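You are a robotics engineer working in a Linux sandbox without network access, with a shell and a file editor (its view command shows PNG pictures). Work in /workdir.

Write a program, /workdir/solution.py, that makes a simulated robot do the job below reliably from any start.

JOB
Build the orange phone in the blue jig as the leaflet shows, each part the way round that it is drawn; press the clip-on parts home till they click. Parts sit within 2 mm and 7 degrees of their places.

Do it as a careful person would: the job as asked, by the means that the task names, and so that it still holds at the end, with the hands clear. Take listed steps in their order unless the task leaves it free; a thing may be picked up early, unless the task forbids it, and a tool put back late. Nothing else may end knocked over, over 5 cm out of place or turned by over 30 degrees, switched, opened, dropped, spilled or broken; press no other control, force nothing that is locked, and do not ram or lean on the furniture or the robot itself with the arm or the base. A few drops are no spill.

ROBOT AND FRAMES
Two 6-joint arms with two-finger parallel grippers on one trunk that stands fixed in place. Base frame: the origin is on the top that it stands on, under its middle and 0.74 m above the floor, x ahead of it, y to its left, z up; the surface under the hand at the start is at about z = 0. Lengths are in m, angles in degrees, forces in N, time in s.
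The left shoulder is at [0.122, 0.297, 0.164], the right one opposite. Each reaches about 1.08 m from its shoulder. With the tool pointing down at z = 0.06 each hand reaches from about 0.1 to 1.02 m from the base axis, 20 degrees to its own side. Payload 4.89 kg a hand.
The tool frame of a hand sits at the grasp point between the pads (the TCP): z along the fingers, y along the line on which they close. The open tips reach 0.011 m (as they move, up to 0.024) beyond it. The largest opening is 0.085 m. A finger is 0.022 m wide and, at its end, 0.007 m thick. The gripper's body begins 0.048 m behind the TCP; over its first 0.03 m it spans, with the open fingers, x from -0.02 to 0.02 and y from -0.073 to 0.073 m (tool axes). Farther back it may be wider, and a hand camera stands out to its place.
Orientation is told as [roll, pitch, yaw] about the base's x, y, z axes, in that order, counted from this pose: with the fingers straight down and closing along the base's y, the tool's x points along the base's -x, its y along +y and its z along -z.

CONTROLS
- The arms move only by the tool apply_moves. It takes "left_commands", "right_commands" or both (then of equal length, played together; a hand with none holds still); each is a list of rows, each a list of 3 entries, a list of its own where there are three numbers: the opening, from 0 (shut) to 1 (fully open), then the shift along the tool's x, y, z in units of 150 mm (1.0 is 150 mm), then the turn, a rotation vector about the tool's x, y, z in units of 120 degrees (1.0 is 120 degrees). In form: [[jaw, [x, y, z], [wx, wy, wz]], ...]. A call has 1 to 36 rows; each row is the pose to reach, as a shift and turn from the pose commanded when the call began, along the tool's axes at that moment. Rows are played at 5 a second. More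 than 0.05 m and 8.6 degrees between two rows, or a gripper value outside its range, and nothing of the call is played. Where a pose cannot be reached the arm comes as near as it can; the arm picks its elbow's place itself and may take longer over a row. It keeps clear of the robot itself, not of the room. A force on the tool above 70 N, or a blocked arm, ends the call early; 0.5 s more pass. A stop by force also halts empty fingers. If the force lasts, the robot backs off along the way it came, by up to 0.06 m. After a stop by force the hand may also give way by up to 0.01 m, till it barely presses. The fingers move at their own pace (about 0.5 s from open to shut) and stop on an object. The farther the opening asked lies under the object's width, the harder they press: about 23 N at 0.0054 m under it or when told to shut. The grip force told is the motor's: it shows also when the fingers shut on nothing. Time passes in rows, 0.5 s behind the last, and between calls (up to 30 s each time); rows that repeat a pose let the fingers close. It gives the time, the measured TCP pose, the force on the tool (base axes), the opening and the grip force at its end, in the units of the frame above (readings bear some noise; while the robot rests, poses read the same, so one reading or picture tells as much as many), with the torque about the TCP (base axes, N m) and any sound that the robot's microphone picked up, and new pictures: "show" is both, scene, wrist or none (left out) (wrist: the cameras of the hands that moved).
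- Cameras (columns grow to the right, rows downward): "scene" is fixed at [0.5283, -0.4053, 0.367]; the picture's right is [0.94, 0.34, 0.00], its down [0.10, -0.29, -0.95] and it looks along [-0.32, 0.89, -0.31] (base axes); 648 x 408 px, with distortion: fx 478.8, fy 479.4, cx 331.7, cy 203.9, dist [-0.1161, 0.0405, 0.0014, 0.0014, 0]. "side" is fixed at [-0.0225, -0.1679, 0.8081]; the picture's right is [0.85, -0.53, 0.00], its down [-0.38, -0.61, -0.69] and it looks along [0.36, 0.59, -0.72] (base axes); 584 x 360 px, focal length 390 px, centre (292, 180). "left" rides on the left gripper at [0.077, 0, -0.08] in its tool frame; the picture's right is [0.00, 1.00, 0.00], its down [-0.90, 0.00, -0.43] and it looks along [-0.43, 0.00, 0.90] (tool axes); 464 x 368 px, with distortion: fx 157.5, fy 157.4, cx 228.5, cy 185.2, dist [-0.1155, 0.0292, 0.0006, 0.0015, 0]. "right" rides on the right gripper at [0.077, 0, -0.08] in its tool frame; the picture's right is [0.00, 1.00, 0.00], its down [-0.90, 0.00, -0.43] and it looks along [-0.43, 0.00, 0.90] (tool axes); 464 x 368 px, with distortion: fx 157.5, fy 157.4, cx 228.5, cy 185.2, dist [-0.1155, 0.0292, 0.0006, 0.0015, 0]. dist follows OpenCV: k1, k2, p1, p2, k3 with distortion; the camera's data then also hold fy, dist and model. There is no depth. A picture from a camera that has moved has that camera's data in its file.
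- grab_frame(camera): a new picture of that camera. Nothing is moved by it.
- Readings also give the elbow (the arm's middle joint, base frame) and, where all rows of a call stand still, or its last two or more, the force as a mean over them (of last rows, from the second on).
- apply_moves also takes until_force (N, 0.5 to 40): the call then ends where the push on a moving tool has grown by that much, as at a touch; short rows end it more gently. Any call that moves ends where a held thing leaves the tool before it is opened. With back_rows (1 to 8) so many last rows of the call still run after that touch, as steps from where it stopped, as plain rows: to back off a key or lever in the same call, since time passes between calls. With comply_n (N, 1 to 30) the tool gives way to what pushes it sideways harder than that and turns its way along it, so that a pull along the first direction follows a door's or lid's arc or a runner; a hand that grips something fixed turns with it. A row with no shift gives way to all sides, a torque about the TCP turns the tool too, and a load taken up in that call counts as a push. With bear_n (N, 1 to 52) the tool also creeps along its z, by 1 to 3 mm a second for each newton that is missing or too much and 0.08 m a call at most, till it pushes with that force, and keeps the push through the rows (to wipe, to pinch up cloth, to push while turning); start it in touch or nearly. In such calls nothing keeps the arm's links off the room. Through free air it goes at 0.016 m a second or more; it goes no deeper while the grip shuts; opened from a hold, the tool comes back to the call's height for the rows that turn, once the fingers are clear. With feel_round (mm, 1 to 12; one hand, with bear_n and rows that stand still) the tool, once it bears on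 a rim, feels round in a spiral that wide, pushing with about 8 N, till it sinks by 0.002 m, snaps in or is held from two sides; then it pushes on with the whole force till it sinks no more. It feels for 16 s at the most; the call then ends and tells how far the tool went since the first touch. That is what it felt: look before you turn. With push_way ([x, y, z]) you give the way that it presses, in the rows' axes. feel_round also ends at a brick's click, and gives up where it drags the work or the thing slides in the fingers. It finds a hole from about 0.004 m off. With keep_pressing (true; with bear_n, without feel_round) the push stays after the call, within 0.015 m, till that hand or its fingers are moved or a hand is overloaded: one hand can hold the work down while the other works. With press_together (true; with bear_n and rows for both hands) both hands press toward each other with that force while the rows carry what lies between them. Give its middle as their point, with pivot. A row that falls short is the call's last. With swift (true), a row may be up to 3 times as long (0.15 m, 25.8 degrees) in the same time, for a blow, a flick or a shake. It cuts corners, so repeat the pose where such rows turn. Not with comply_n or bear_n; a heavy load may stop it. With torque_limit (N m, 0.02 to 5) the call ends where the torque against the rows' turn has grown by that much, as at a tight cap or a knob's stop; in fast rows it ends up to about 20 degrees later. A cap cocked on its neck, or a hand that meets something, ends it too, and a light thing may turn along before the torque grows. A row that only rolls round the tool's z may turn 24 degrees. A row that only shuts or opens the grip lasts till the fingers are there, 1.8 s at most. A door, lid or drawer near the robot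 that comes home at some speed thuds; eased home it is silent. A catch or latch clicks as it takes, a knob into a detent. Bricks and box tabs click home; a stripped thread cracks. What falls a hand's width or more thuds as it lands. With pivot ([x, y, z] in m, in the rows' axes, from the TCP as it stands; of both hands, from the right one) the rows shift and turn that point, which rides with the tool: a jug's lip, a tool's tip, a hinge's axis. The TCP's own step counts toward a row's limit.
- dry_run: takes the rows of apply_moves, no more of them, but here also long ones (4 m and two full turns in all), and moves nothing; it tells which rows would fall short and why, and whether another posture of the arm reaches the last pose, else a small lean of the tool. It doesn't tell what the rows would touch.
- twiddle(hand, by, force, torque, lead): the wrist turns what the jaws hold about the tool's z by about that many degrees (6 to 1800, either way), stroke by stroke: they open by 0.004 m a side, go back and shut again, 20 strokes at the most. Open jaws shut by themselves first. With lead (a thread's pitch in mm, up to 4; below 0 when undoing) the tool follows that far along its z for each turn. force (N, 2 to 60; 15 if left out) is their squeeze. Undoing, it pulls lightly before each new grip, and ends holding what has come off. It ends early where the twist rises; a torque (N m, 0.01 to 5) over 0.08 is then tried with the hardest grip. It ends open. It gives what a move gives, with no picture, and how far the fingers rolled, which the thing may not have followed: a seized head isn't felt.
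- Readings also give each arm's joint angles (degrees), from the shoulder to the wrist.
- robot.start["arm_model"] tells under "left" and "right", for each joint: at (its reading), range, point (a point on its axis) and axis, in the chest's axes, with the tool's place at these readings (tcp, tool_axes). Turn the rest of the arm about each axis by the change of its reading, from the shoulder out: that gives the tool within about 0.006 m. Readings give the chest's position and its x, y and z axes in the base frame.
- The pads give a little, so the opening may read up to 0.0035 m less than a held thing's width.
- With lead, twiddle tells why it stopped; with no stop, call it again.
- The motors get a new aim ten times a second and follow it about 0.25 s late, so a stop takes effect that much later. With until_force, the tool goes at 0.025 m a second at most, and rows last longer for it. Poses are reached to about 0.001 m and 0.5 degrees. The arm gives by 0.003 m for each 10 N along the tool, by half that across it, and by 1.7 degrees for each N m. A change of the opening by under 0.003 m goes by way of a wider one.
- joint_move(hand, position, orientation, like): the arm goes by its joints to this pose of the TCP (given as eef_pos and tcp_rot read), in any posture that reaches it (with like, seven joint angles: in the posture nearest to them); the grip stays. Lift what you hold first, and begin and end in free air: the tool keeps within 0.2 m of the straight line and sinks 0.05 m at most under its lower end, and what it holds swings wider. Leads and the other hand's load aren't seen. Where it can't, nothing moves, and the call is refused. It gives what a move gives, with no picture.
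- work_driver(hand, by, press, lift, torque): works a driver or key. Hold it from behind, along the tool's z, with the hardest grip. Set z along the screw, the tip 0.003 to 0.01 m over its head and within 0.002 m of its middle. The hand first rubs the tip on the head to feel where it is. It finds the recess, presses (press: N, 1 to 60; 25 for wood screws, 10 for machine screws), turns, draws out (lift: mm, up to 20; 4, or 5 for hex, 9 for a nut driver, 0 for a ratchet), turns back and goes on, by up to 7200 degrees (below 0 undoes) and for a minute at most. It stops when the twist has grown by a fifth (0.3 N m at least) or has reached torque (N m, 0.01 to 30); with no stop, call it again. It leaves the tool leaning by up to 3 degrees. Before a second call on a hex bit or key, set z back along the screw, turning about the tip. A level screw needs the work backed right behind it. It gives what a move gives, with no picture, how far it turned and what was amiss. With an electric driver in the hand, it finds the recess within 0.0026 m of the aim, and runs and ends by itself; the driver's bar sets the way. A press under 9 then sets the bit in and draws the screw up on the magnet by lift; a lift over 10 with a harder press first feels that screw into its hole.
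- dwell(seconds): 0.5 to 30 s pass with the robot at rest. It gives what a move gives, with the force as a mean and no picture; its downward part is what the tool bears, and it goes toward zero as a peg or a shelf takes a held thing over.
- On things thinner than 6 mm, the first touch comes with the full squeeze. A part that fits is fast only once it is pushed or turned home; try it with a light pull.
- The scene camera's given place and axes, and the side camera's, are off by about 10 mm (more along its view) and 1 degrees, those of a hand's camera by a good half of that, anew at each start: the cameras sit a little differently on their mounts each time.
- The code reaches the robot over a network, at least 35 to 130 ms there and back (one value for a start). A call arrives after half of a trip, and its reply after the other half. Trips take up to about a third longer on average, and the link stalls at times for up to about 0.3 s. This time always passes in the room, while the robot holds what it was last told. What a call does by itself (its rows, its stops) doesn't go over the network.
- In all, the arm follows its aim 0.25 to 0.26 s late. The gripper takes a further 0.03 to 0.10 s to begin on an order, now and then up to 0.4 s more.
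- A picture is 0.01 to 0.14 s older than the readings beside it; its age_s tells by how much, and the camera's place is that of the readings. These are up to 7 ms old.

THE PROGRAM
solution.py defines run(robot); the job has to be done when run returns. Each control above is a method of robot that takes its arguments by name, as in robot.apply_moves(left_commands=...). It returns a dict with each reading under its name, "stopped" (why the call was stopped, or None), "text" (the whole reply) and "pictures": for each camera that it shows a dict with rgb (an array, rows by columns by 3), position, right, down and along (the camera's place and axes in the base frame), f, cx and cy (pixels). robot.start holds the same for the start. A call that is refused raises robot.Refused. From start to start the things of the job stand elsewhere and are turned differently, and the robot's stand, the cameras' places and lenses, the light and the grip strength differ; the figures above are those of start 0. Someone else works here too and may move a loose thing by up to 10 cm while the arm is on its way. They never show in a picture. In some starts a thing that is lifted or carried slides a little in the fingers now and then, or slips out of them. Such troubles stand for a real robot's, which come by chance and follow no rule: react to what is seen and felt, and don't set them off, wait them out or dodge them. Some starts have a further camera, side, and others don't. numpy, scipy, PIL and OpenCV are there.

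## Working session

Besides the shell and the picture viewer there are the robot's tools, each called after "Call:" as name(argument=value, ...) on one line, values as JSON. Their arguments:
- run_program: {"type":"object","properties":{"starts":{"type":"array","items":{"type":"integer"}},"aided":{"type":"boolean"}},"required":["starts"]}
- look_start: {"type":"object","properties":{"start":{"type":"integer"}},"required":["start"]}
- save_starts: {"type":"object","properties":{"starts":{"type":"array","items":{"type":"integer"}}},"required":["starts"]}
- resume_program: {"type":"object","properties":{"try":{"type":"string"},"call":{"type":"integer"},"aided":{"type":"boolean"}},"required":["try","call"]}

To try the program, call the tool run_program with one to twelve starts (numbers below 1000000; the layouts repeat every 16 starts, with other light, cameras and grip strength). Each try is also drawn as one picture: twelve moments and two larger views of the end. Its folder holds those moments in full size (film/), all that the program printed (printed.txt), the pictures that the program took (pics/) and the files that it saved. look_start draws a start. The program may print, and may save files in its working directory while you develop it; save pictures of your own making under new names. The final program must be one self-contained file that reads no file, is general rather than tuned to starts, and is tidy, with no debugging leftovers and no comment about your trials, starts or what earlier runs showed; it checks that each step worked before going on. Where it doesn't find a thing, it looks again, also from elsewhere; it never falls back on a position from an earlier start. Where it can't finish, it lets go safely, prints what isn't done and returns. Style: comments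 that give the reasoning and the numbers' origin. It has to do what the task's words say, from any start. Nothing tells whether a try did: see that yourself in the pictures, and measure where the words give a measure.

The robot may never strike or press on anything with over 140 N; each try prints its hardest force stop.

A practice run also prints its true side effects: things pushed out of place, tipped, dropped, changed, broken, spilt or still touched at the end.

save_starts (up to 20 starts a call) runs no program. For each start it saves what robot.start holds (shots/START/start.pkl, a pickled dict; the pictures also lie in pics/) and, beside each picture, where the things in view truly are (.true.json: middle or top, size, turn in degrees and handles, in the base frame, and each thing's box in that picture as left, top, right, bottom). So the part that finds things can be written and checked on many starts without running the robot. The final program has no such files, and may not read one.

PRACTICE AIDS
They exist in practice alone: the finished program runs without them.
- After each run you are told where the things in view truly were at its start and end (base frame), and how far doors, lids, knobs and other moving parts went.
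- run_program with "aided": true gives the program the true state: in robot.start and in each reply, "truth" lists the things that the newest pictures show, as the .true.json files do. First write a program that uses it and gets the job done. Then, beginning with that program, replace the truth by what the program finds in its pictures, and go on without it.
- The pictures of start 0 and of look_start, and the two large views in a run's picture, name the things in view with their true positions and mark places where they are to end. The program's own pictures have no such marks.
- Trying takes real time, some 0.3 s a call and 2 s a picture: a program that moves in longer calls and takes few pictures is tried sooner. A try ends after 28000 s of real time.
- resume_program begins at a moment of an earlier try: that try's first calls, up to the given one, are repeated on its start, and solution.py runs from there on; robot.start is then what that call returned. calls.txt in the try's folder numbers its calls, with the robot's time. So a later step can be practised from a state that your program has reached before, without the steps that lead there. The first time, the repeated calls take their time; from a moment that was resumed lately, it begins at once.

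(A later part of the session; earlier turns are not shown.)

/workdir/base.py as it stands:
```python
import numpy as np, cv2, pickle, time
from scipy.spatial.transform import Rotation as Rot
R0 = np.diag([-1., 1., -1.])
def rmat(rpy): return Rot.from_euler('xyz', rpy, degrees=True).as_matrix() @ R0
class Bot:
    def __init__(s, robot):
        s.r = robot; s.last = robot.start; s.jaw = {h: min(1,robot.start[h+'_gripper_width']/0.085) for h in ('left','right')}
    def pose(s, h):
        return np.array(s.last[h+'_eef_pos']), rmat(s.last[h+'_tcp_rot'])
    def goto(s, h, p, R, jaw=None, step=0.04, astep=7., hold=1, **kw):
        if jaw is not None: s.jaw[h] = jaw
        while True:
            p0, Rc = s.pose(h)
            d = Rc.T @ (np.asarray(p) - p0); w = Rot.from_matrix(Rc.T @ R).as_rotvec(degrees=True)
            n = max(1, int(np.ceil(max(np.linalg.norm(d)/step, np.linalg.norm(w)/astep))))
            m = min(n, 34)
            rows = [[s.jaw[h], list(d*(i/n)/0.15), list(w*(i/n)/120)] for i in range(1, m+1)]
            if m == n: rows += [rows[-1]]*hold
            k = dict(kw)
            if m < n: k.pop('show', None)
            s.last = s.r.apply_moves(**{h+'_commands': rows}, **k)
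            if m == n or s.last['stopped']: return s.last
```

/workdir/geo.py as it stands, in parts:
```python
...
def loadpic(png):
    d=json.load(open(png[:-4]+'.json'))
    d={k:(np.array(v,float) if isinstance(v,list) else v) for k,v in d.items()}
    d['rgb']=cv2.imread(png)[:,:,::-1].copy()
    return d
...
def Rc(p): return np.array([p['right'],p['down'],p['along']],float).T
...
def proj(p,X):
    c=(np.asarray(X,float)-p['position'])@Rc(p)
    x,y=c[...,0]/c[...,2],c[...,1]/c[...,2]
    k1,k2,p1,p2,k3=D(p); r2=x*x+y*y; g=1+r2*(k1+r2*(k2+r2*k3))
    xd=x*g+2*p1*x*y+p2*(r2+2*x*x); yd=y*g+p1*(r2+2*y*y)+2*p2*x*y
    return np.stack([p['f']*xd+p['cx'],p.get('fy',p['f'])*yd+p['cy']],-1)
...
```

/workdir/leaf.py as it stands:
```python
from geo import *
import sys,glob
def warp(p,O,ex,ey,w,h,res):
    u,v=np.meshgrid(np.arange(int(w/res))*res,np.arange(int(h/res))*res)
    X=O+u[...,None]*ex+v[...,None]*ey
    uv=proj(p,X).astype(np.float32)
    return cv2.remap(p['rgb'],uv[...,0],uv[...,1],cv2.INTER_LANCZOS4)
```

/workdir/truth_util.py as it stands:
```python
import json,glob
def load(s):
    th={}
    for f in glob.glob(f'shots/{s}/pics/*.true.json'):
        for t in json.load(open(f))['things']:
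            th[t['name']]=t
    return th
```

View /workdir/v/a.png

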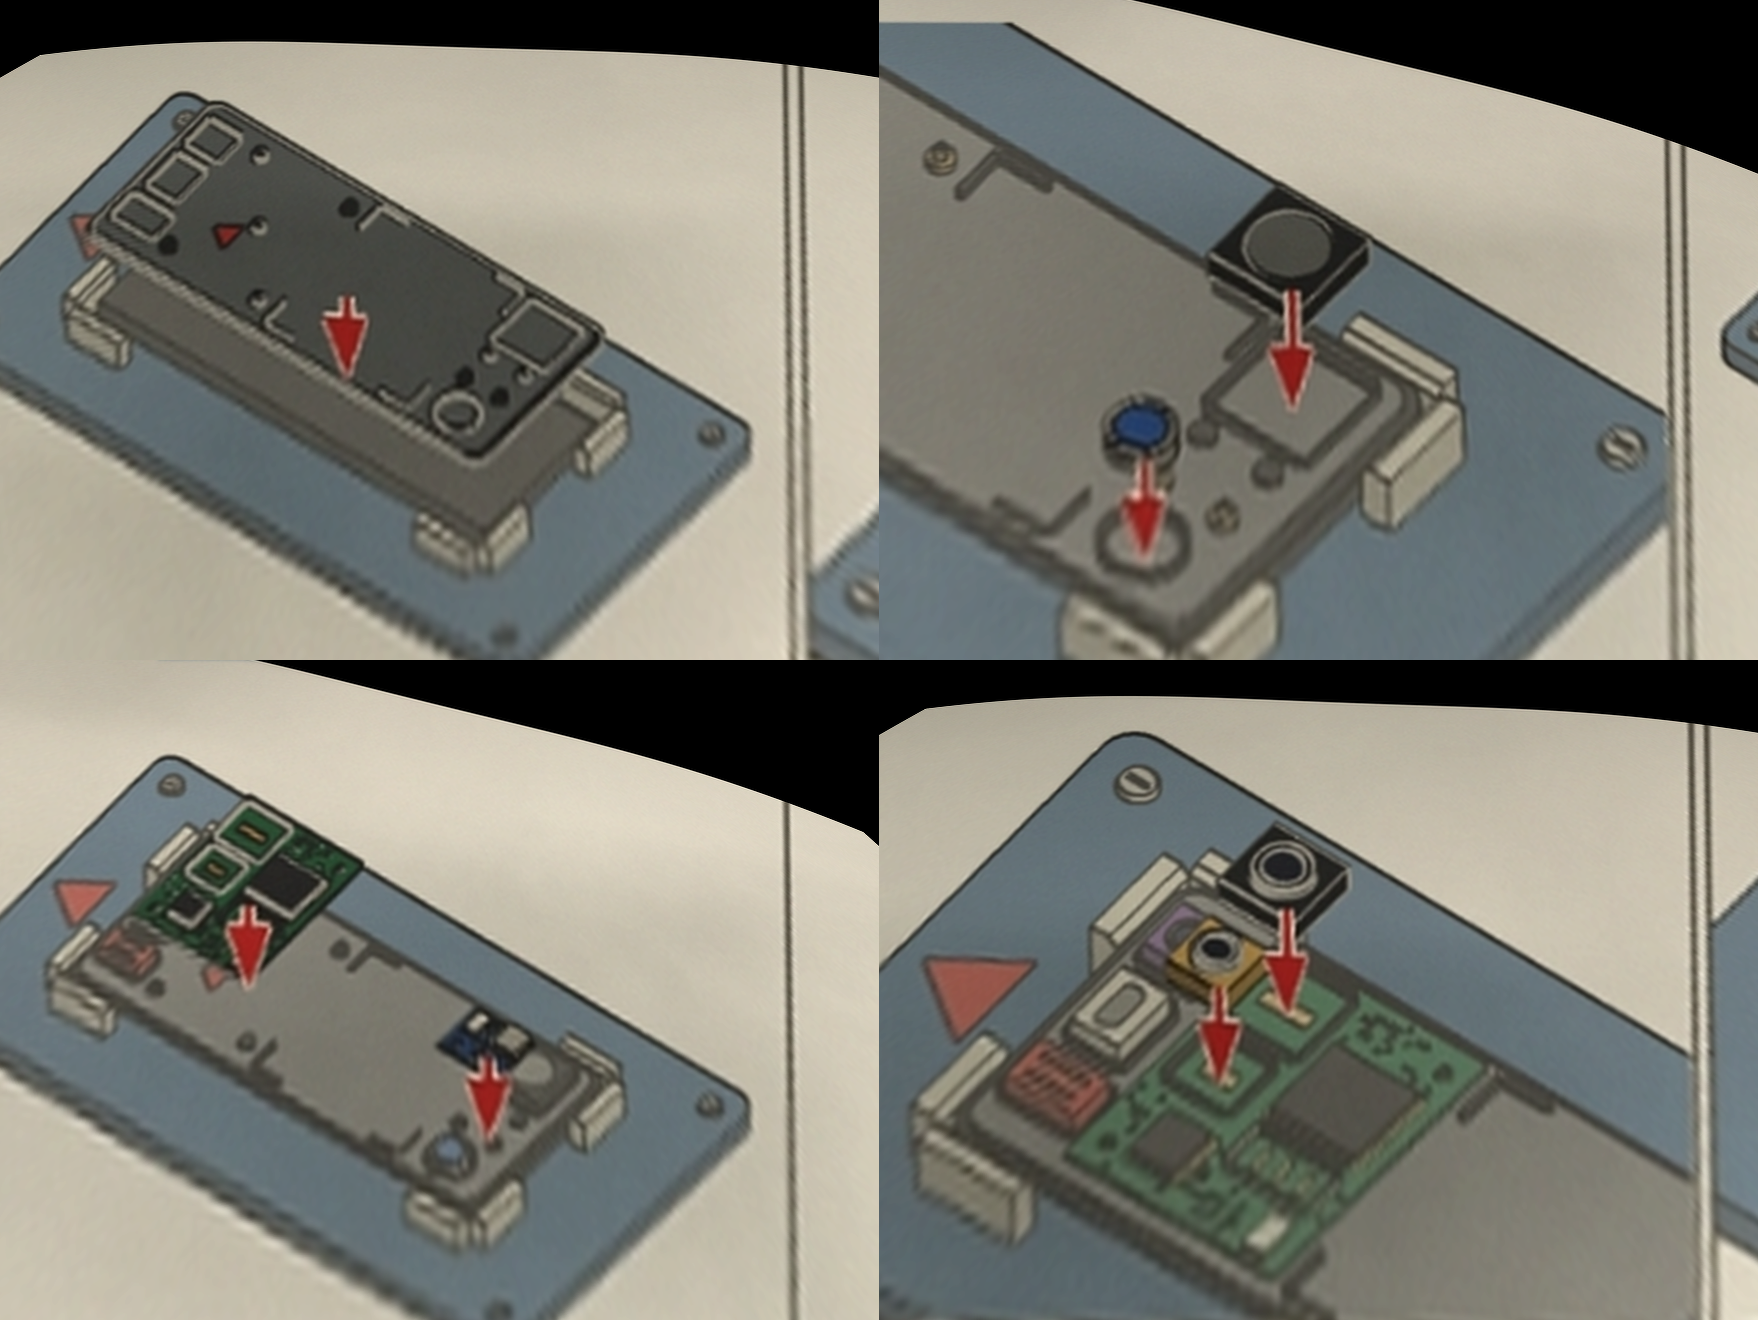

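View /workdir/v/b.png

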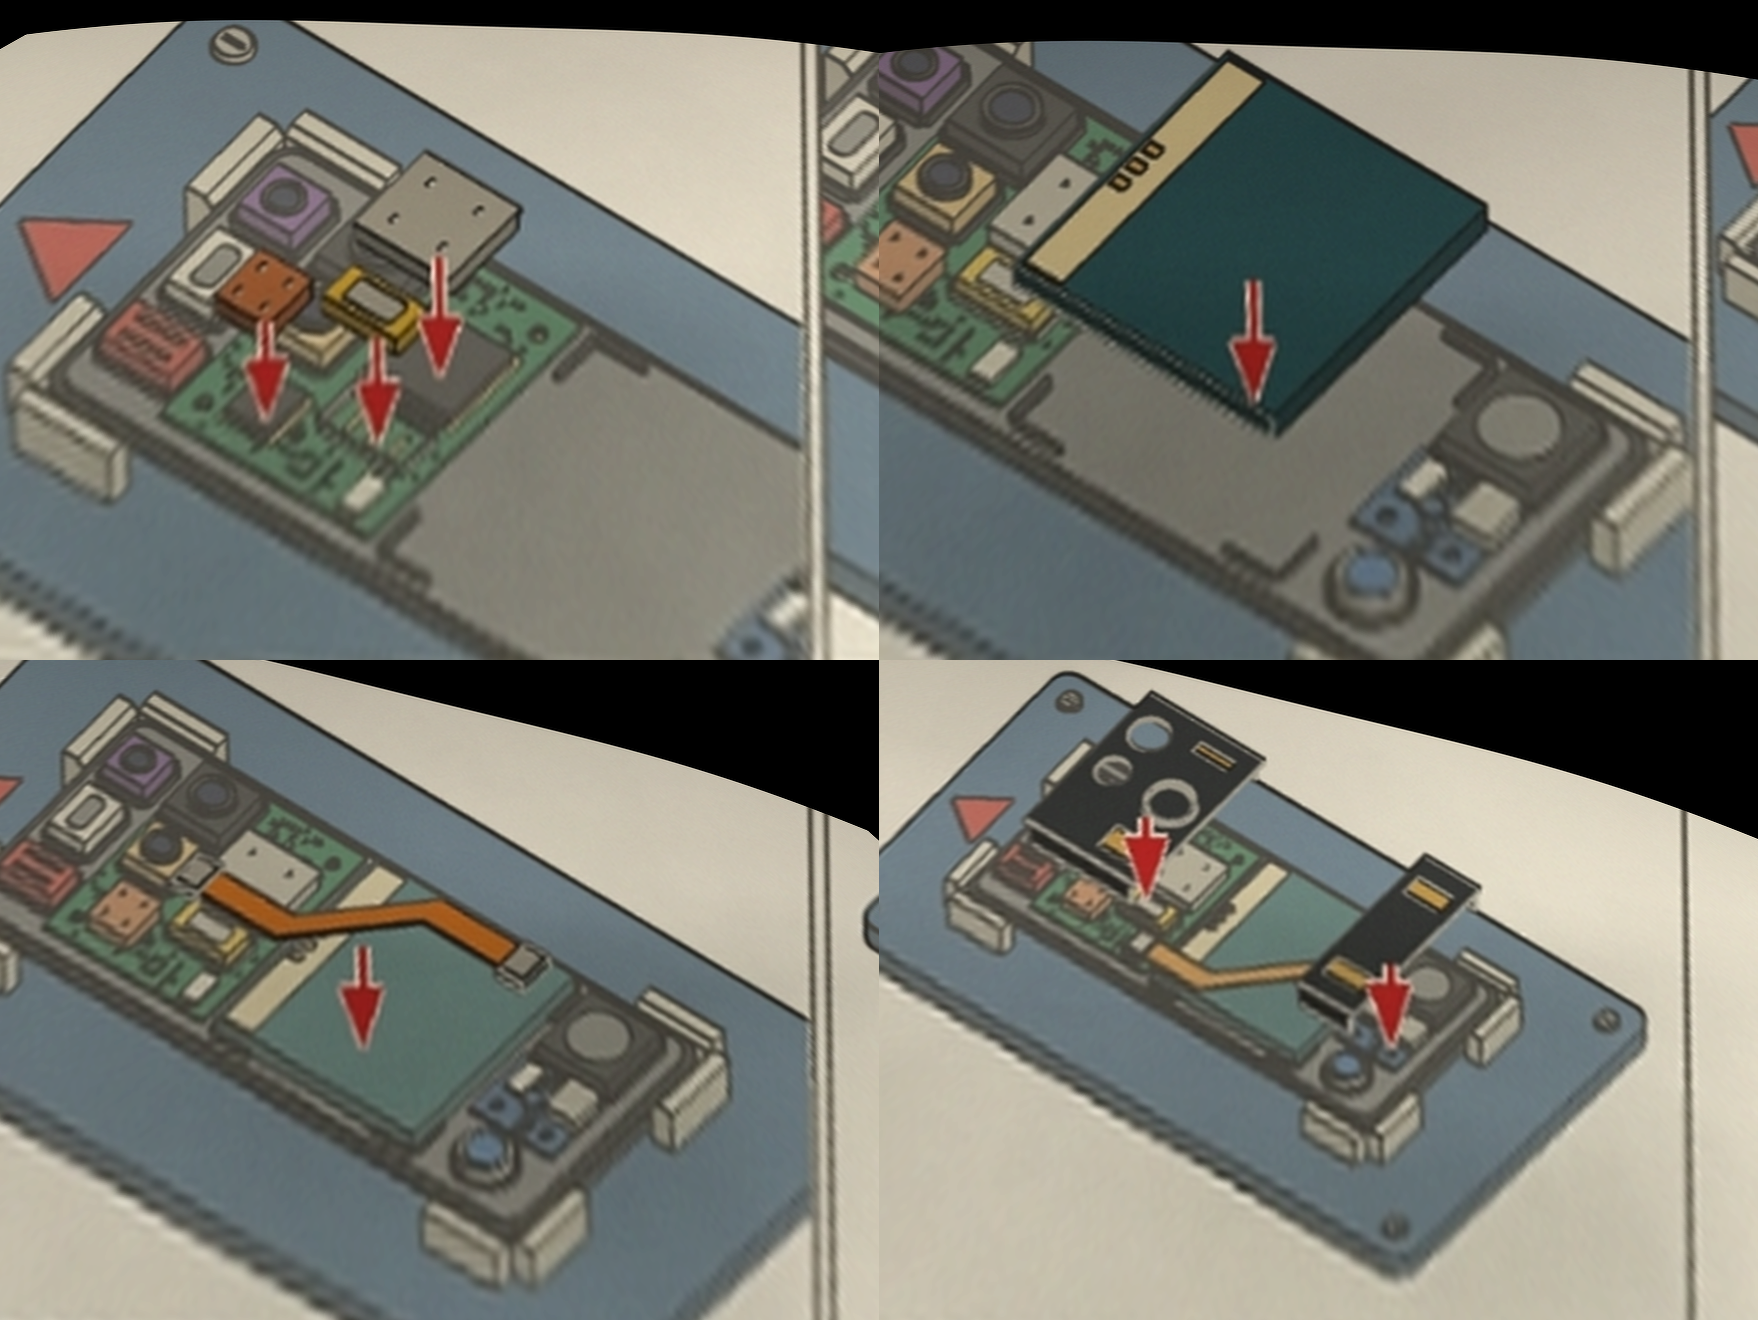

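```bash
cd /workdir; cp v/a.png v/leaf_2456.png; cp v/b.png v/leaf_78910.png
cat > ortho0.py <<'E'
from leaf import *
from truth_util import *
def top(p,x0,x1,y0,y1,z,res):
    # picture: up = +x, left = +y
    X,Y=np.meshgrid(np.arange(x1,x0,-res),np.arange(y1,y0,-res),indexing='ij')
    P=np.stack([X,Y,X*0+z],-1); c=(P-p['position'])@Rc(p)
    uv=proj(p,P).astype(np.float32); bad=(c[...,2]<0.01)|(np.hypot(c[...,0],c[...,1])>2.3*c[...,2]); uv[bad]=-10
    return cv2.remap(p['rgb'],uv[...,0],uv[...,1],cv2.INTER_CUBIC)
if __name__=='__main__':
  out=[]
  for s in range(16):
    best=None
    for c in ('left','right','side','scene'):
        p=loadpic(f'shots/{s}/pics/000_{c}.png'); im=top(p,0,0.8,-0.7,1.1,0.008,0.002)
        h=cv2.cvtColor(im,cv2.COLOR_RGB2HSV); m=((h[...,0]>100)&(h[...,0]<118)&(h[...,1]>140)&(h[...,2]>30)).astype(np.uint8)
        m=cv2.morphologyEx(m,cv2.MORPH_CLOSE,np.ones((5,5)))
        cs=cv2.findContours(m,0,1)[0]
        for k in cs:
            (u,v),(w,hh),a=cv2.minAreaRect(k)
            e=abs(max(w,hh)*.002-0.2)+abs(min(w,hh)*.002-0.115)
            if best is None or e<best[0]: best=(e,c,0.8-v*.002,1.1-u*.002,w*.002,hh*.002,a)
    x,y=best[2:4]
    print(s,best[1],np.round(best[2:],3),'r left %.3f r right %.3f'%(np.hypot(x-.06,y-.42),np.hypot(x-.06,y+.42)), load(s).get('large bracket'))
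E
python3 ortho0.py
```

```text
0 side [0.328 0.442 0.2   0.112 0.   ] r left 0.269 r right 0.903 None
1 right [3.26e-01 7.60e-02 1.12e-01 2.00e-01 9.00e+01] r left 0.435 r right 0.563 None
2 side [ 3.19e-01 -6.30e-02  1.10e-01  1.98e-01  9.00e+01] r left 0.548 r right 0.441 None
3 side [ 0.343 -0.068  0.2    0.114 -0.   ] r left 0.564 r right 0.452 None
4 side [ 0.291  0.146  0.2    0.11  -0.   ] r left 0.358 r right 0.611 {'name': 'large bracket', 'centre': [0.062, 0.267, 0.005], 'size': [0.039, 0.057, 0.011], 'yaw': 118.0, 'tilt': 0, 'foot_top_z': [0.0, 0.011]}
5 right [ 0.274  0.134  0.112  0.2   90.   ] r left 0.357 r right 0.594 None
6 side [2.86e-01 2.50e-02 1.12e-01 2.02e-01 9.00e+01] r left 0.455 r right 0.499 None
7 scene [0.344 0.345 0.202 0.112 0.   ] r left 0.294 r right 0.816 None
8 left [ 3.32e-01 -6.00e-02  1.08e-01  1.96e-01  9.00e+01] r left 0.552 r right 0.451 None
9 side [ 0.333 -0.067  0.198  0.11  -0.   ] r left 0.558 r right 0.446 None
10 side [3.18e-01 3.80e-02 1.12e-01 1.96e-01 9.00e+01] r left 0.461 r right 0.526 None
11 side [ 3.34e-01 -7.10e-02  1.12e-01  1.98e-01  9.00e+01] r left 0.562 r right 0.444 None
12 side [ 3.26e-01 -6.50e-02  1.12e-01  1.98e-01  9.00e+01] r left 0.553 r right 0.444 None
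13 side [ 0.322  0.18   0.108  0.192 90.   ] r left 0.355 r right 0.655 None
14 scene [0.313 0.335 0.199 0.112 1.245] r left 0.267 r right 0.797 None
15 left [ 0.34  -0.054  0.189  0.104  1.102] r left 0.550 r right 0.460 {'name': 'large bracket', 'centre': [0.264, -0.1, 0.01], 'size': [0.039, 0.057, 0.011], 'yaw': 165.0, 'tilt': 8, 'foot_top_z': [0.0, 0.019], 'box': [127, -1, 158, 23]}
```

```bash
cd /workdir; cat base.py > solution.py; cat >> solution.py <<'E'
def run(robot):
    b = Bot(robot); log=[]
    def snap(h,p,rpy,tag):
        R=rmat(rpy)
        r=b.goto(h,p,R,hold=1)
        p1=r[h+'_eef_pos']
        r=b.goto(h,*b.pose(h),hold=0,show='wrist')
        print(tag,np.round(p,4),p1,r[h+'_eef_pos'],rpy,r[h+'_tcp_rot'],r['stopped'],r[h+'_joint angles'])
        log.append((tag,h,{k:v for k,v in r.items() if k!='text'}))
    def cam(h,c,rpy,tag):
        snap(h,np.array(c)-rmat(rpy)@[0.077,0,-0.08],rpy,tag)
    b.goto('left', [0.45,0.29,0.42], rmat([0,0,0]))
    J=np.array([0.333,-0.067])
    b.goto('right',[0.4,-0.2,0.3],rmat([0,0,0]))
    for yaw,tilt in ((0,0),(60,0),(120,0),(165,0),(90,-20),(0,15),(-60,0),(-90,20),(-120,0)):
        R=rmat([0,0,yaw])@Rot.from_euler('y',tilt,degrees=True).as_matrix()
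        rpy=Rot.from_matrix(R@R0).as_euler('xyz',degrees=True).round(1)
        d=R@[-0.2,0,0.98]
        cam('right',np.r_[J,0.02]-d*0.16,rpy,'cal')
    b.goto('right',[0.35,-0.1,0.15],rmat([0,0,-60]))
    for y in (-0.05,0,0.05):
        cam('right',[J[0],J[1]+y,0.128],[0,0,0],'jig')
    for x in (0.3,0.365,0.43):
        for y in (-0.25,-0.315)[::1 if x!=0.365 else -1]:
            cam('right',[x-0.03,y,0.125],[0,0,0],'tray') if x<0.42 else cam('right',[x-0.02,y,0.125],[0,0,0],'tray')
    p,R=b.pose('right'); b.goto('right',[0.4,-0.25,0.25],R)
    print(b.last['text'][-300:])
    pickle.dump(log,open('log.pkl','wb'))
E
```

```text
(no output)
```

Call:
run_program(starts=[9])

```text
start 9: the program ran to its end; ended at 59 s after 40 calls; force stops 0; side effects: none; picture: runs/005_start9/film.png
truly, at the start (base frame, m): phone frame middle [0.18, 0.311, 0.017], turned -87.0 degrees; earpiece middle [0.335, -0.345, 0.016], turned -91.0 degrees; selfie camera middle [0.459, -0.344, 0.016], turned -91.0 degrees; headphone jack middle [0.273, -0.345, 0.016], turned -90.0 degrees; loudspeaker middle [0.273, -0.283, 0.016], turned -86.0 degrees; vibration motor middle [0.397, -0.282, 0.015], turned -88.0 degrees; green main board middle [0.185, 0.184, 0.015], turned -86.0 degrees; blue port board middle [0.282, 0.143, 0.015], turned -92.0 degrees; teal battery middle [0.273, 0.353, 0.016], turned -84.0 degrees; fingerprint reader middle [0.397, -0.344, 0.015], turned -92.0 degrees; main camera middle [0.272, -0.221, 0.016], turned -91.0 degrees; wide camera middle [0.458, -0.22, 0.016], turned -88.0 degrees; square shield middle [0.334, -0.221, 0.015], turned -92.0 degrees; copper shield middle [0.459, -0.282, 0.015], turned -93.0 degrees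; card reader middle [0.147, -0.117, 0.002], turned 81.0 degrees; orange link strip middle [0.376, 0.172, 0.013], turned -85.0 degrees
truly, at the end (base frame, m): phone frame middle [0.18, 0.311, 0.017], turned -87.0 degrees; earpiece middle [0.335, -0.345, 0.016], turned -91.0 degrees; selfie camera middle [0.459, -0.344, 0.016], turned -91.0 degrees; headphone jack middle [0.273, -0.345, 0.016], turned -90.0 degrees; loudspeaker middle [0.273, -0.283, 0.016], turned -86.0 degrees; vibration motor middle [0.397, -0.282, 0.015], turned -88.0 degrees; green main board middle [0.185, 0.184, 0.015], turned -86.0 degrees; blue port board middle [0.282, 0.143, 0.015], turned -92.0 degrees; teal battery middle [0.273, 0.353, 0.016], turned -84.0 degrees; fingerprint reader middle [0.397, -0.344, 0.015], turned -92.0 degrees; main camera middle [0.272, -0.221, 0.016], turned -91.0 degrees; wide camera middle [0.458, -0.22, 0.016], turned -88.0 degrees; square shield middle [0.334, -0.221, 0.015], turned -92.0 degrees; copper shield middle [0.459, -0.282, 0.015], turned -93.0 degrees; card reader middle [0.147, -0.117, 0.002], turned 81.0 degrees; orange link strip middle [0.376, 0.172, 0.013], turned -85.0 degrees
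51   0.1076] [0.3334, -0.0511, 0.1061] [0.3332, -0.0512, 0.1061] [  0. -20.  90.] [0.2, -20.0, 90.1] None [26.4, -1.2, 0.0, 135.0, 142.8, 72.0, -62.3]
cal [ 0.3963 -0.067   0.0825] [0.3958, -0.0674, 0.0833] [0.3958, -0.0673, 0.0834] [ 0. 15.  0.] [0.1, 14.8, 0.0] None [26.9, 14.1, 0.0, 112.9, 113.8, 83.2, 26.1]
cal [ 0.3555 -0.106   0.0968] [0.3562, -0.105, 0.0973] [0.3561, -0.1052, 0.0976] [  0.   0. -60.] [0.0, 0.2, -60.0] None [28.6, 1.1, 0.0, 128.4, 129.4, 89.8, 88.6]
cal [ 0.333  -0.1356  0.0768] [0.3323, -0.1357, 0.077] [0.3323, -0.1357, 0.077] [  0.  20. -90.] [-0.2, 19.7, -89.9] None [13.3, -7.1, 0.0, 144.5, 142.0, 70.8, 104.0]
cal [ 0.3105 -0.106   0.0968] [0.3095, -0.1054, 0.0966] [0.3096, -0.1054, 0.0967] [   0.    0. -120.] [0.0, 0.4, -120.1] None [32.0, -3.3, 0.0, 133.0, 130.0, 89.9, 152.0]
jig [ 0.41  -0.117  0.048] [0.4108, -0.121, 0.0475] [0.4108, -0.121, 0.0477] [0, 0, 0] [0.1, 0.2, 0.1] None [23.4, 10.8, 0.0, 127.3, 137.9, 89.8, 23.3]
jig [ 0.41  -0.067  0.048] [0.4108, -0.0662, 0.0459] [0.4109, -0.0664, 0.046] [0, 0, 0] [0.0, -0.2, 0.1] None [29.7, 15.2, 0.0, 121.8, 137.1, 90.1, 29.6]
jig [ 0.41  -0.017  0.048] [0.409, -0.0159, 0.048] [0.4093, -0.0161, 0.0478] [0, 0, 0] [-0.3, 0.1, -0.3] None [34.7, 19.1, 0.0, 115.5, 134.4, 90.1, 35.0]
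tray [ 0.347 -0.25   0.045] [0.3458, -0.2508, 0.0465] [0.3459, -0.2507, 0.0465] [0, 0, 0] [0.1, -0.1, 0.3] None [6.8, -7.0, 0.0, 146.3, 139.5, 89.9, 6.5]
tray [ 0.347 -0.315  0.045] [0.3479, -0.3138, 0.0436] [0.3479, -0.3137, 0.0436] [0, 0, 0] [0.1, -0.1, -0.2] None [-5.7, -11.1, 0.0, 150.1, 139.0, 89.9, -5.5]
tray [ 0.412 -0.315  0.045] [0.4137, -0.315, 0.0409] [0.4135, -0.315, 0.041] [0, 0, 0] [0.1, 0.1, -0.2] None [-4.8, -0.2, 0.0, 141.5, 141.1, 90.0, -4.6]
tray [ 0.412 -0.25   0.045] [0.4091, -0.252, 0.0475] [0.4091, -0.2521, 0.0475] [0, 0, 0] [-0.2, 0.1, 0.2] None [5.6, 1.5, 0.0, 138.3, 139.7, 90.2, 5.4]
tray [ 0.487 -0.25   0.045] [0.4874, -0.2459, 0.0481] [0.4872, -0.246, 0.0483] [0, 0, 0] [0.1, 0.0, 0.2] None [5.2, 10.7, 0.0, 127.3, 138.1, 89.9, 5.0]
tray [ 0.487 -0.315  0.045] [0.4891, -0.3156, 0.0445] [0.4891, -0.3153, 0.0445] [0, 0, 0] [0.1, 0.0, -0.3] None [-4.0, 8.8, 0.0, 130.5, 139.4, 89.9, -3.7]
ght_gripper_force: 0.1
right_joint angles: [5.3, -18.1, 0.0, 119.4, 101.4, 89.9, 5.6]
right_elbow: [-0.0712, -0.4231, 0.5679]
right joints allow a turn about the tool's z of: [170.0, -180.0]
chest position: [-0.0, -0.0001, 0.164]
chest axes: [[1.0, -0.0001, 0.0], [0.0001, 1.0, 0.0], [0.0, 0.0, 1.0]]
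```

```bash
cd /workdir; python3 -c "
import pickle,cv2,numpy as np
L=pickle.load(open('runs/005_start9/log.pkl','rb'))
ims=[r['pictures']['right']['rgb'][:,:,::-1] for t,h,r in L]
cv2.imwrite('v/a.png',np.vstack([np.hstack([cv2.resize(ims[i],None,fx=2,fy=2,interpolation=cv2.INTER_CUBIC) for i in k]) for k in ((4,10),(12,15))]))
"
cat base.py > solution.py; cat >> solution.py <<'E'
def run(robot):
    b = Bot(robot)
    b.goto('left', [0.45,0.29,0.42], rmat([0,0,0]))
    P,R=b.pose('right'); R=rmat([0,0,0])
    def mv(d,hold=1,n=None,tag=''):
        nonlocal P
        d=np.array(d)/1000; n=n or max(1,int(np.ceil(np.linalg.norm(d)/0.03)))
        rows=[[1,list(R.T@d*(i/n)/0.15),[0,0,0]] for i in range(1,n+1)]
        r=robot.apply_moves(right_commands=rows+[rows[-1]]*hold); P=P+d
        print(tag,d*1000,'err',((r['right_eef_pos']-P)*1000).round(1),r['right_tcp_rot'],r['time_s'])
    mv([-200,0,0]); mv([-90,150,-200])
    mv([0,0,0],10); 
    for d in ([0,20,0],[0,0,0],[0,-20,0],[0,0,0],[20,0,0],[-20,0,0],[0,0,20],[0,0,-20]): mv(d)
    for ax in range(3):
        for sg in (1,-1):
            for i in range(7):
                d=np.zeros(3); d[ax]=sg*0.5; mv(d)
    for k in range(2):
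        mv([0,0,20]); mv([0,0,-20],n=10,tag='slow')
    for k in range(3):
        mv([0,0,0],30)
E
```

```text
(no output)
```

View /workdir/v/a.png

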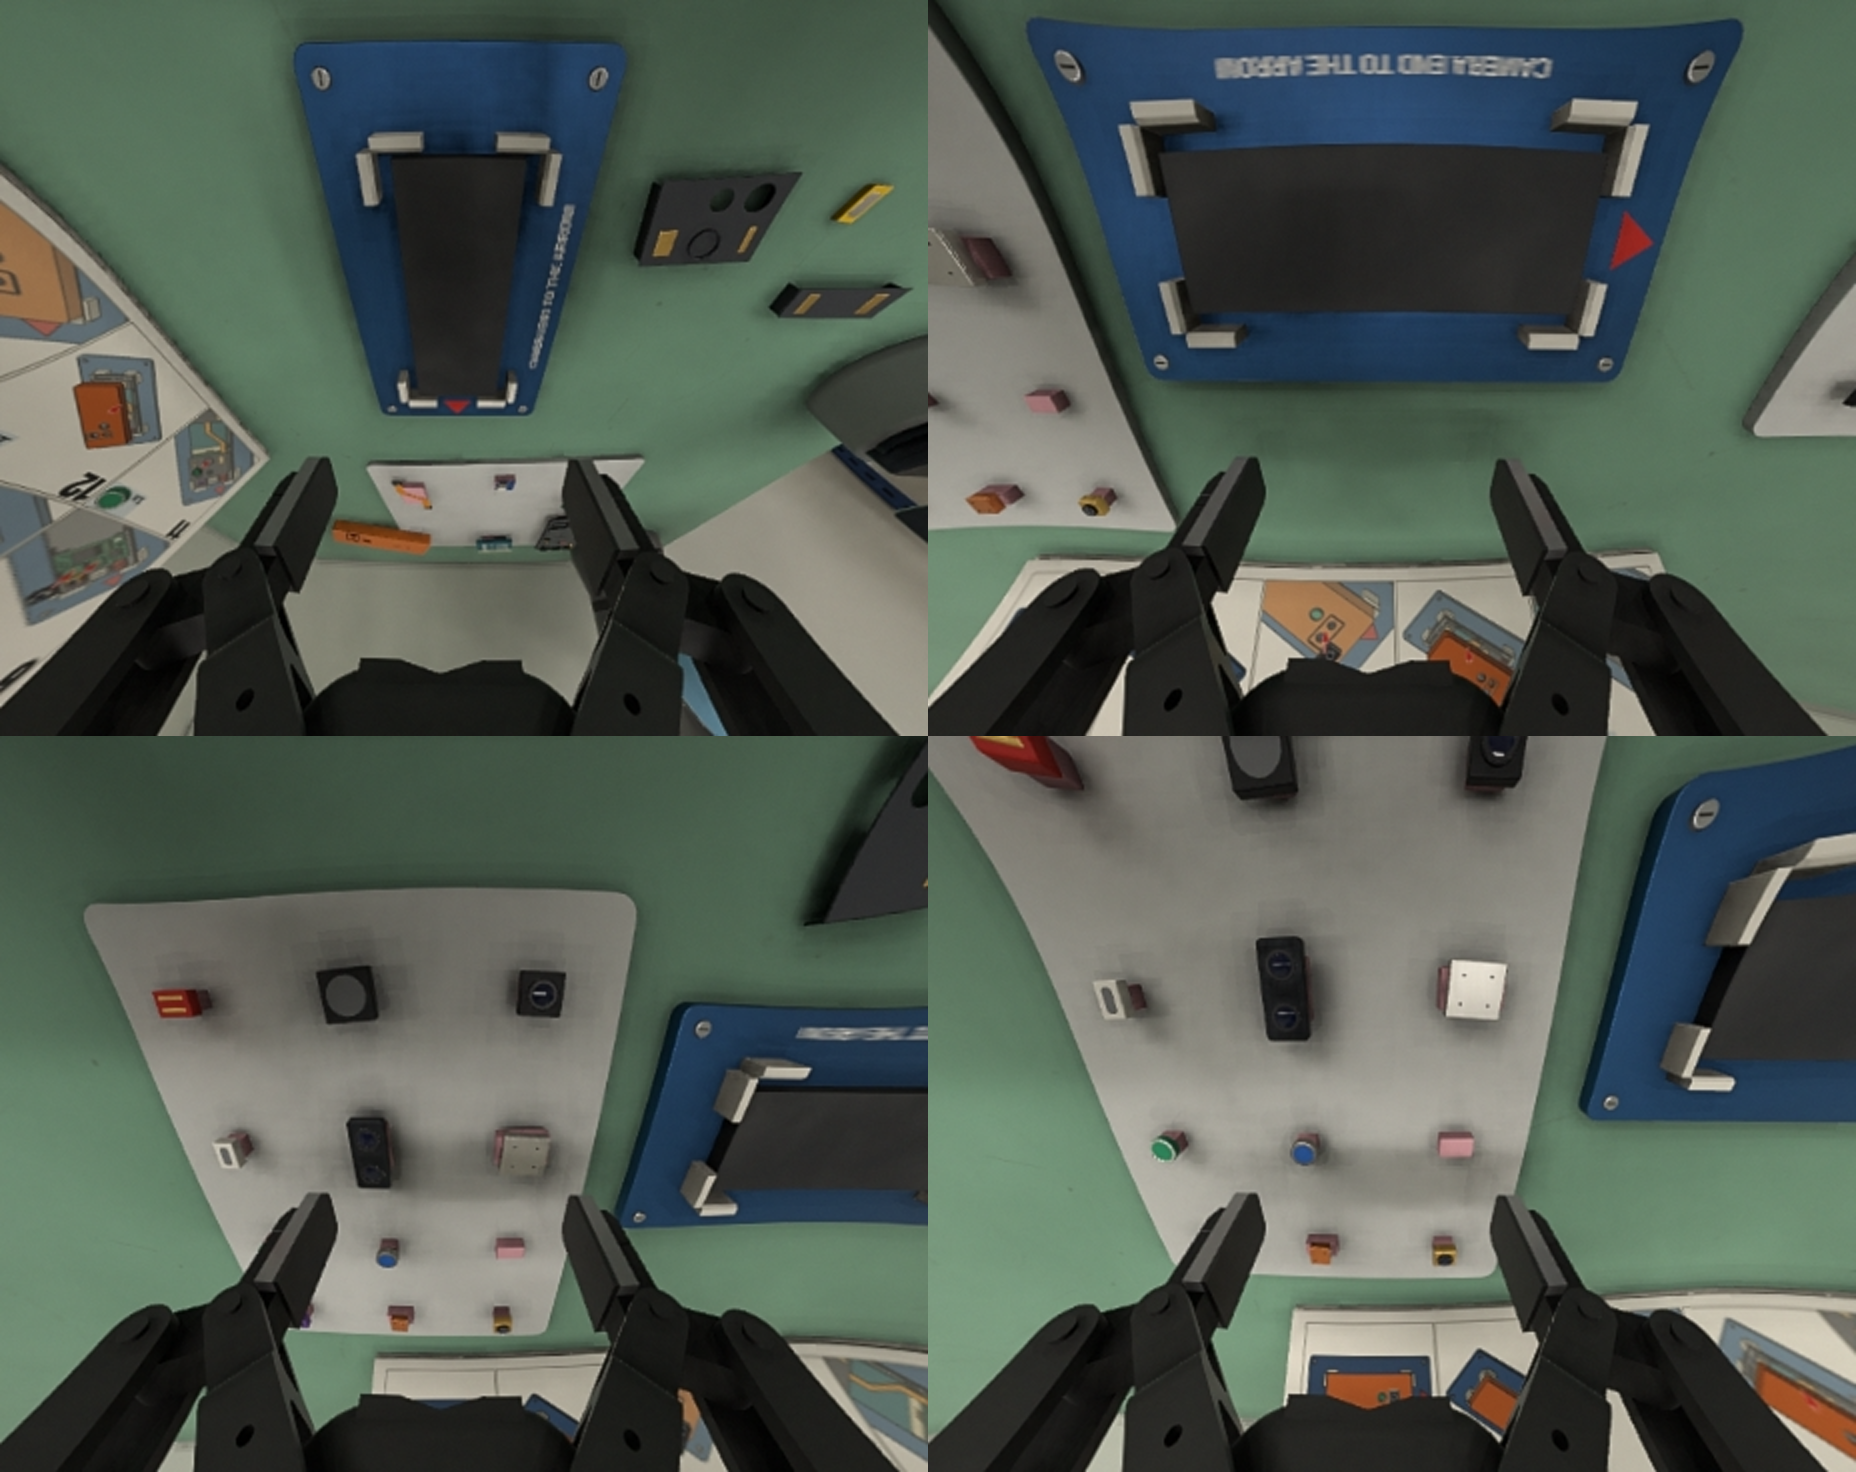

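Call:
run_program(starts=[9])

```text
start 9: the program ran to its end; ended at 87 s after 61 calls; force stops 0; side effects: none; picture: runs/006_start9/film.png
truly, at the start (base frame, m): phone frame middle [0.18, 0.311, 0.017], turned -87.0 degrees; earpiece middle [0.335, -0.345, 0.016], turned -91.0 degrees; selfie camera middle [0.459, -0.344, 0.016], turned -91.0 degrees; headphone jack middle [0.273, -0.345, 0.016], turned -90.0 degrees; loudspeaker middle [0.273, -0.283, 0.016], turned -86.0 degrees; vibration motor middle [0.397, -0.282, 0.015], turned -88.0 degrees; green main board middle [0.185, 0.184, 0.015], turned -86.0 degrees; blue port board middle [0.282, 0.143, 0.015], turned -92.0 degrees; teal battery middle [0.273, 0.353, 0.016], turned -84.0 degrees; fingerprint reader middle [0.397, -0.344, 0.015], turned -92.0 degrees; main camera middle [0.272, -0.221, 0.016], turned -91.0 degrees; wide camera middle [0.458, -0.22, 0.016], turned -88.0 degrees; square shield middle [0.334, -0.221, 0.015], turned -92.0 degrees; copper shield middle [0.459, -0.282, 0.015], turned -93.0 degrees; card reader middle [0.147, -0.117, 0.002], turned 81.0 degrees; orange link strip middle [0.376, 0.172, 0.013], turned -85.0 degrees
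truly, at the end (base frame, m): phone frame middle [0.18, 0.311, 0.017], turned -87.0 degrees; earpiece middle [0.335, -0.345, 0.016], turned -91.0 degrees; selfie camera middle [0.459, -0.344, 0.016], turned -91.0 degrees; headphone jack middle [0.273, -0.345, 0.016], turned -90.0 degrees; loudspeaker middle [0.273, -0.283, 0.016], turned -86.0 degrees; vibration motor middle [0.397, -0.282, 0.015], turned -88.0 degrees; green main board middle [0.185, 0.184, 0.015], turned -86.0 degrees; blue port board middle [0.282, 0.143, 0.015], turned -92.0 degrees; teal battery middle [0.273, 0.353, 0.016], turned -84.0 degrees; fingerprint reader middle [0.397, -0.344, 0.015], turned -92.0 degrees; main camera middle [0.272, -0.221, 0.016], turned -91.0 degrees; wide camera middle [0.458, -0.22, 0.016], turned -88.0 degrees; square shield middle [0.334, -0.221, 0.015], turned -92.0 degrees; copper shield middle [0.459, -0.282, 0.015], turned -93.0 degrees; card reader middle [0.147, -0.117, 0.002], turned 81.0 degrees; orange link strip middle [0.376, 0.172, 0.013], turned -85.0 degrees
] err [-0.1  0.3 -0.4] [0.0, 0.0, 0.0] 24.2
 [-0.5  0.   0. ] err [-0.6  0.3 -0.6] [0.0, 0.0, 0.0] 25.2
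 [-0.5  0.   0. ] err [ 0.   0.3 -0.6] [0.0, 0.0, 0.0] 26.2
 [-0.5  0.   0. ] err [ 0.5  0.3 -0.6] [0.0, 0.0, 0.0] 27.2
 [-0.5  0.   0. ] err [ 0.   0.2 -1.5] [0.0, 0.0, 0.0] 28.2
 [-0.5  0.   0. ] err [ 0.5  0.2 -1.5] [0.0, 0.0, 0.0] 29.2
 [-0.5  0.   0. ] err [ 1.   0.2 -1.5] [0.0, 0.0, 0.0] 30.2
 [-0.5  0.   0. ] err [ 0.6  0.4 -1.5] [0.0, 0.0, 0.0] 31.2
 [0.  0.5 0. ] err [ 0.6 -0.1 -1.6] [0.0, 0.0, 0.0] 32.2
 [0.  0.5 0. ] err [ 0.6  0.4 -0.6] [0.0, 0.0, 0.0] 33.2
 [0.  0.5 0. ] err [ 0.6 -0.1 -0.6] [0.0, 0.0, 0.0] 34.2
 [0.  0.5 0. ] err [ 0.6 -0.6 -0.6] [0.0, 0.0, 0.0] 35.2
 [0.  0.5 0. ] err [0.8 0.2 0.3] [0.0, 0.0, 0.0] 36.2
 [0.  0.5 0. ] err [ 0.8 -0.6 -0.8] [0.0, 0.0, 0.0] 37.2
 [0.  0.5 0. ] err [ 0.6  0.2 -0.7] [0.0, 0.0, 0.0] 38.2
 [ 0.  -0.5  0. ] err [ 0.5 -0.5  0.2] [0.0, 0.0, 0.0] 39.2
 [ 0.  -0.5  0. ] err [ 0.5 -1.   0.3] [0.0, 0.0, 0.0] 40.2
 [ 0.  -0.5  0. ] err [-0.3 -0.3  0. ] [0.0, 0.0, 0.0] 41.2
 [ 0.  -0.5  0. ] err [-0.3  0.2  0. ] [0.0, 0.0, 0.0] 42.2
 [ 0.  -0.5  0. ] err [ 0.2 -0.3 -0.3] [0.0, 0.0, 0.0] 43.2
 [ 0.  -0.5  0. ] err [ 0.2  0.2 -0.4] [0.0, 0.0, 0.0] 44.2
 [ 0.  -0.5  0. ] err [ 0.9 -0.5 -0.5] [0.0, 0.0, 0.0] 45.2
 [0.  0.  0.5] err [0.8 0.5 0.4] [0.0, 0.0, 0.0] 46.2
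 [0.  0.  0.5] err [-0.2 -0.2 -0.2] [0.0, 0.0, 0.0] 47.2
 [0.  0.  0.5] err [-0.1  0.6  0.5] [0.0, 0.0, 0.0] 48.2
 [0.  0.  0.5] err [-0.2 -0.3  0.9] [0.0, 0.0, 0.0] 49.2
 [0.  0.  0.5] err [-0.1 -0.3  0.4] [0.0, 0.0, 0.0] 50.2
 [0.  0.  0.5] err [-0.2 -0.3 -0.1] [0.0, 0.0, 0.0] 51.2
 [0.  0.  0.5] err [-0.2 -0.3 -0.6] [0.0, 0.0, 0.0] 52.2
 [ 0.   0.  -0.5] err [-0.2 -0.3 -0.1] [0.0, 0.0, 0.0] 53.2
 [ 0.   0.  -0.5] err [-0.1 -0.2  0.2] [0.0, 0.0, 0.0] 54.2
 [ 0.   0.  -0.5] err [-0.4 -0.2 -0.3] [0.0, 0.0, 0.0] 55.2
 [ 0.   0.  -0.5] err [-0.3 -0.2 -0.6] [0.0, 0.0, 0.0] 56.2
 [ 0.   0.  -0.5] err [-0.3 -0.2 -0.1] [0.0, 0.0, 0.0] 57.2
 [ 0.   0.  -0.5] err [-0.2 -0.3 -0.8] [0.0, 0.0, 0.0] 58.2
 [ 0.   0.  -0.5] err [-0.2 -0.3 -0.3] [0.0, 0.0, 0.0] 59.2
 [ 0.  0. 20.] err [-0.7 -0.4 -0.5] [0.0, 0.0, 0.0] 60.2
slow [  0.   0. -20.] err [ 0.2 -0.3  0.4] [0.0, 0.0, 0.0] 63.0
 [ 0.  0. 20.] err [-1.   0.1  0.7] [0.0, 0.0, 0.0] 64.0
slow [  0.   0. -20.] err [-0.1  0.1 -0.1] [0.0, 0.0, 0.0] 66.8
 [0. 0. 0.] err [-0.1  0.1  0. ] [0.0, 0.0, 0.0] 73.6
 [0. 0. 0.] err [-0.1  0.1  0. ] [0.0, 0.0, 0.0] 80.4
 [0. 0. 0.] err [-0.1  0.1  0. ] [0.0, 0.0, 0.0] 87.2
```

```bash
cd /workdir; head -40 runs/006_start9/printed.txt
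```

```text
 [-200.    0.    0.] err [-1.3 -1.  -1.4] [0.0, -0.1, 0.0] 3.8
 [ -90.  150. -200.] err [-1.9 -0.9 -0.9] [0.0, 0.0, 0.0] 6.4
 [0. 0. 0.] err [-1.8 -1.1 -0.8] [0.0, 0.0, 0.0] 9.2
 [ 0. 20.  0.] err [-2.1  0.3 -1.1] [0.0, 0.0, 0.0] 10.2
 [0. 0. 0.] err [-2.1  0.2 -1. ] [0.0, 0.0, 0.0] 11.2
 [  0. -20.   0.] err [-2.4  0.9  0.1] [0.0, 0.0, 0.0] 12.2
 [0. 0. 0.] err [-2.4  1.   0.1] [0.0, 0.0, 0.0] 13.2
 [20.  0.  0.] err [-1.1 -0.3 -1.2] [0.0, 0.0, 0.0] 14.2
 [-20.   0.   0.] err [-2.   0.  -0.4] [0.0, 0.0, 0.0] 15.2
 [ 0.  0. 20.] err [-2.3  0.1  0.3] [0.0, 0.0, 0.0] 16.2
 [  0.   0. -20.] err [-2.5 -0.8  0.6] [0.0, 0.0, 0.0] 17.2
 [0.5 0.  0. ] err [-1.2 -0.6  0.8] [0.0, 0.0, 0.0] 18.2
 [0.5 0.  0. ] err [-0.7  0.1  0.7] [0.0, 0.0, 0.0] 19.2
 [0.5 0.  0. ] err [-1.   0.2 -0.5] [0.0, 0.0, 0.0] 20.2
 [0.5 0.  0. ] err [-0.2 -0.1 -0.3] [0.0, 0.0, 0.0] 21.2
 [0.5 0.  0. ] err [-0.7  0.  -0.3] [0.0, 0.0, 0.0] 22.2
 [0.5 0.  0. ] err [ 0.5 -0.8 -0.5] [0.0, 0.0, 0.0] 23.2
 [0.5 0.  0. ] err [-0.1  0.3 -0.4] [0.0, 0.0, 0.0] 24.2
 [-0.5  0.   0. ] err [-0.6  0.3 -0.6] [0.0, 0.0, 0.0] 25.2
 [-0.5  0.   0. ] err [ 0.   0.3 -0.6] [0.0, 0.0, 0.0] 26.2
 [-0.5  0.   0. ] err [ 0.5  0.3 -0.6] [0.0, 0.0, 0.0] 27.2
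 [-0.5  0.   0. ] err [ 0.   0.2 -1.5] [0.0, 0.0, 0.0] 28.2
 [-0.5  0.   0. ] err [ 0.5  0.2 -1.5] [0.0, 0.0, 0.0] 29.2
 [-0.5  0.   0. ] err [ 1.   0.2 -1.5] [0.0, 0.0, 0.0] 30.2
 [-0.5  0.   0. ] err [ 0.6  0.4 -1.5] [0.0, 0.0, 0.0] 31.2
 [0.  0.5 0. ] err [ 0.6 -0.1 -1.6] [0.0, 0.0, 0.0] 32.2
 [0.  0.5 0. ] err [ 0.6  0.4 -0.6] [0.0, 0.0, 0.0] 33.2
 [0.  0.5 0. ] err [ 0.6 -0.1 -0.6] [0.0, 0.0, 0.0] 34.2
 [0.  0.5 0. ] err [ 0.6 -0.6 -0.6] [0.0, 0.0, 0.0] 35.2
 [0.  0.5 0. ] err [0.8 0.2 0.3] [0.0, 0.0, 0.0] 36.2
 [0.  0.5 0. ] err [ 0.8 -0.6 -0.8] [0.0, 0.0, 0.0] 37.2
 [0.  0.5 0. ] err [ 0.6  0.2 -0.7] [0.0, 0.0, 0.0] 38.2
 [ 0.  -0.5  0. ] err [ 0.5 -0.5  0.2] [0.0, 0.0, 0.0] 39.2
 [ 0.  -0.5  0. ] err [ 0.5 -1.   0.3] [0.0, 0.0, 0.0] 40.2
 [ 0.  -0.5  0. ] err [-0.3 -0.3  0. ] [0.0, 0.0, 0.0] 41.2
 [ 0.  -0.5  0. ] err [-0.3  0.2  0. ] [0.0, 0.0, 0.0] 42.2
 [ 0.  -0.5  0. ] err [ 0.2 -0.3 -0.3] [0.0, 0.0, 0.0] 43.2
 [ 0.  -0.5  0. ] err [ 0.2  0.2 -0.4] [0.0, 0.0, 0.0] 44.2
 [ 0.  -0.5  0. ] err [ 0.9 -0.5 -0.5] [0.0, 0.0, 0.0] 45.2
 [0.  0.  0.5] err [0.8 0.5 0.4] [0.0, 0.0, 0.0] 46.2
```

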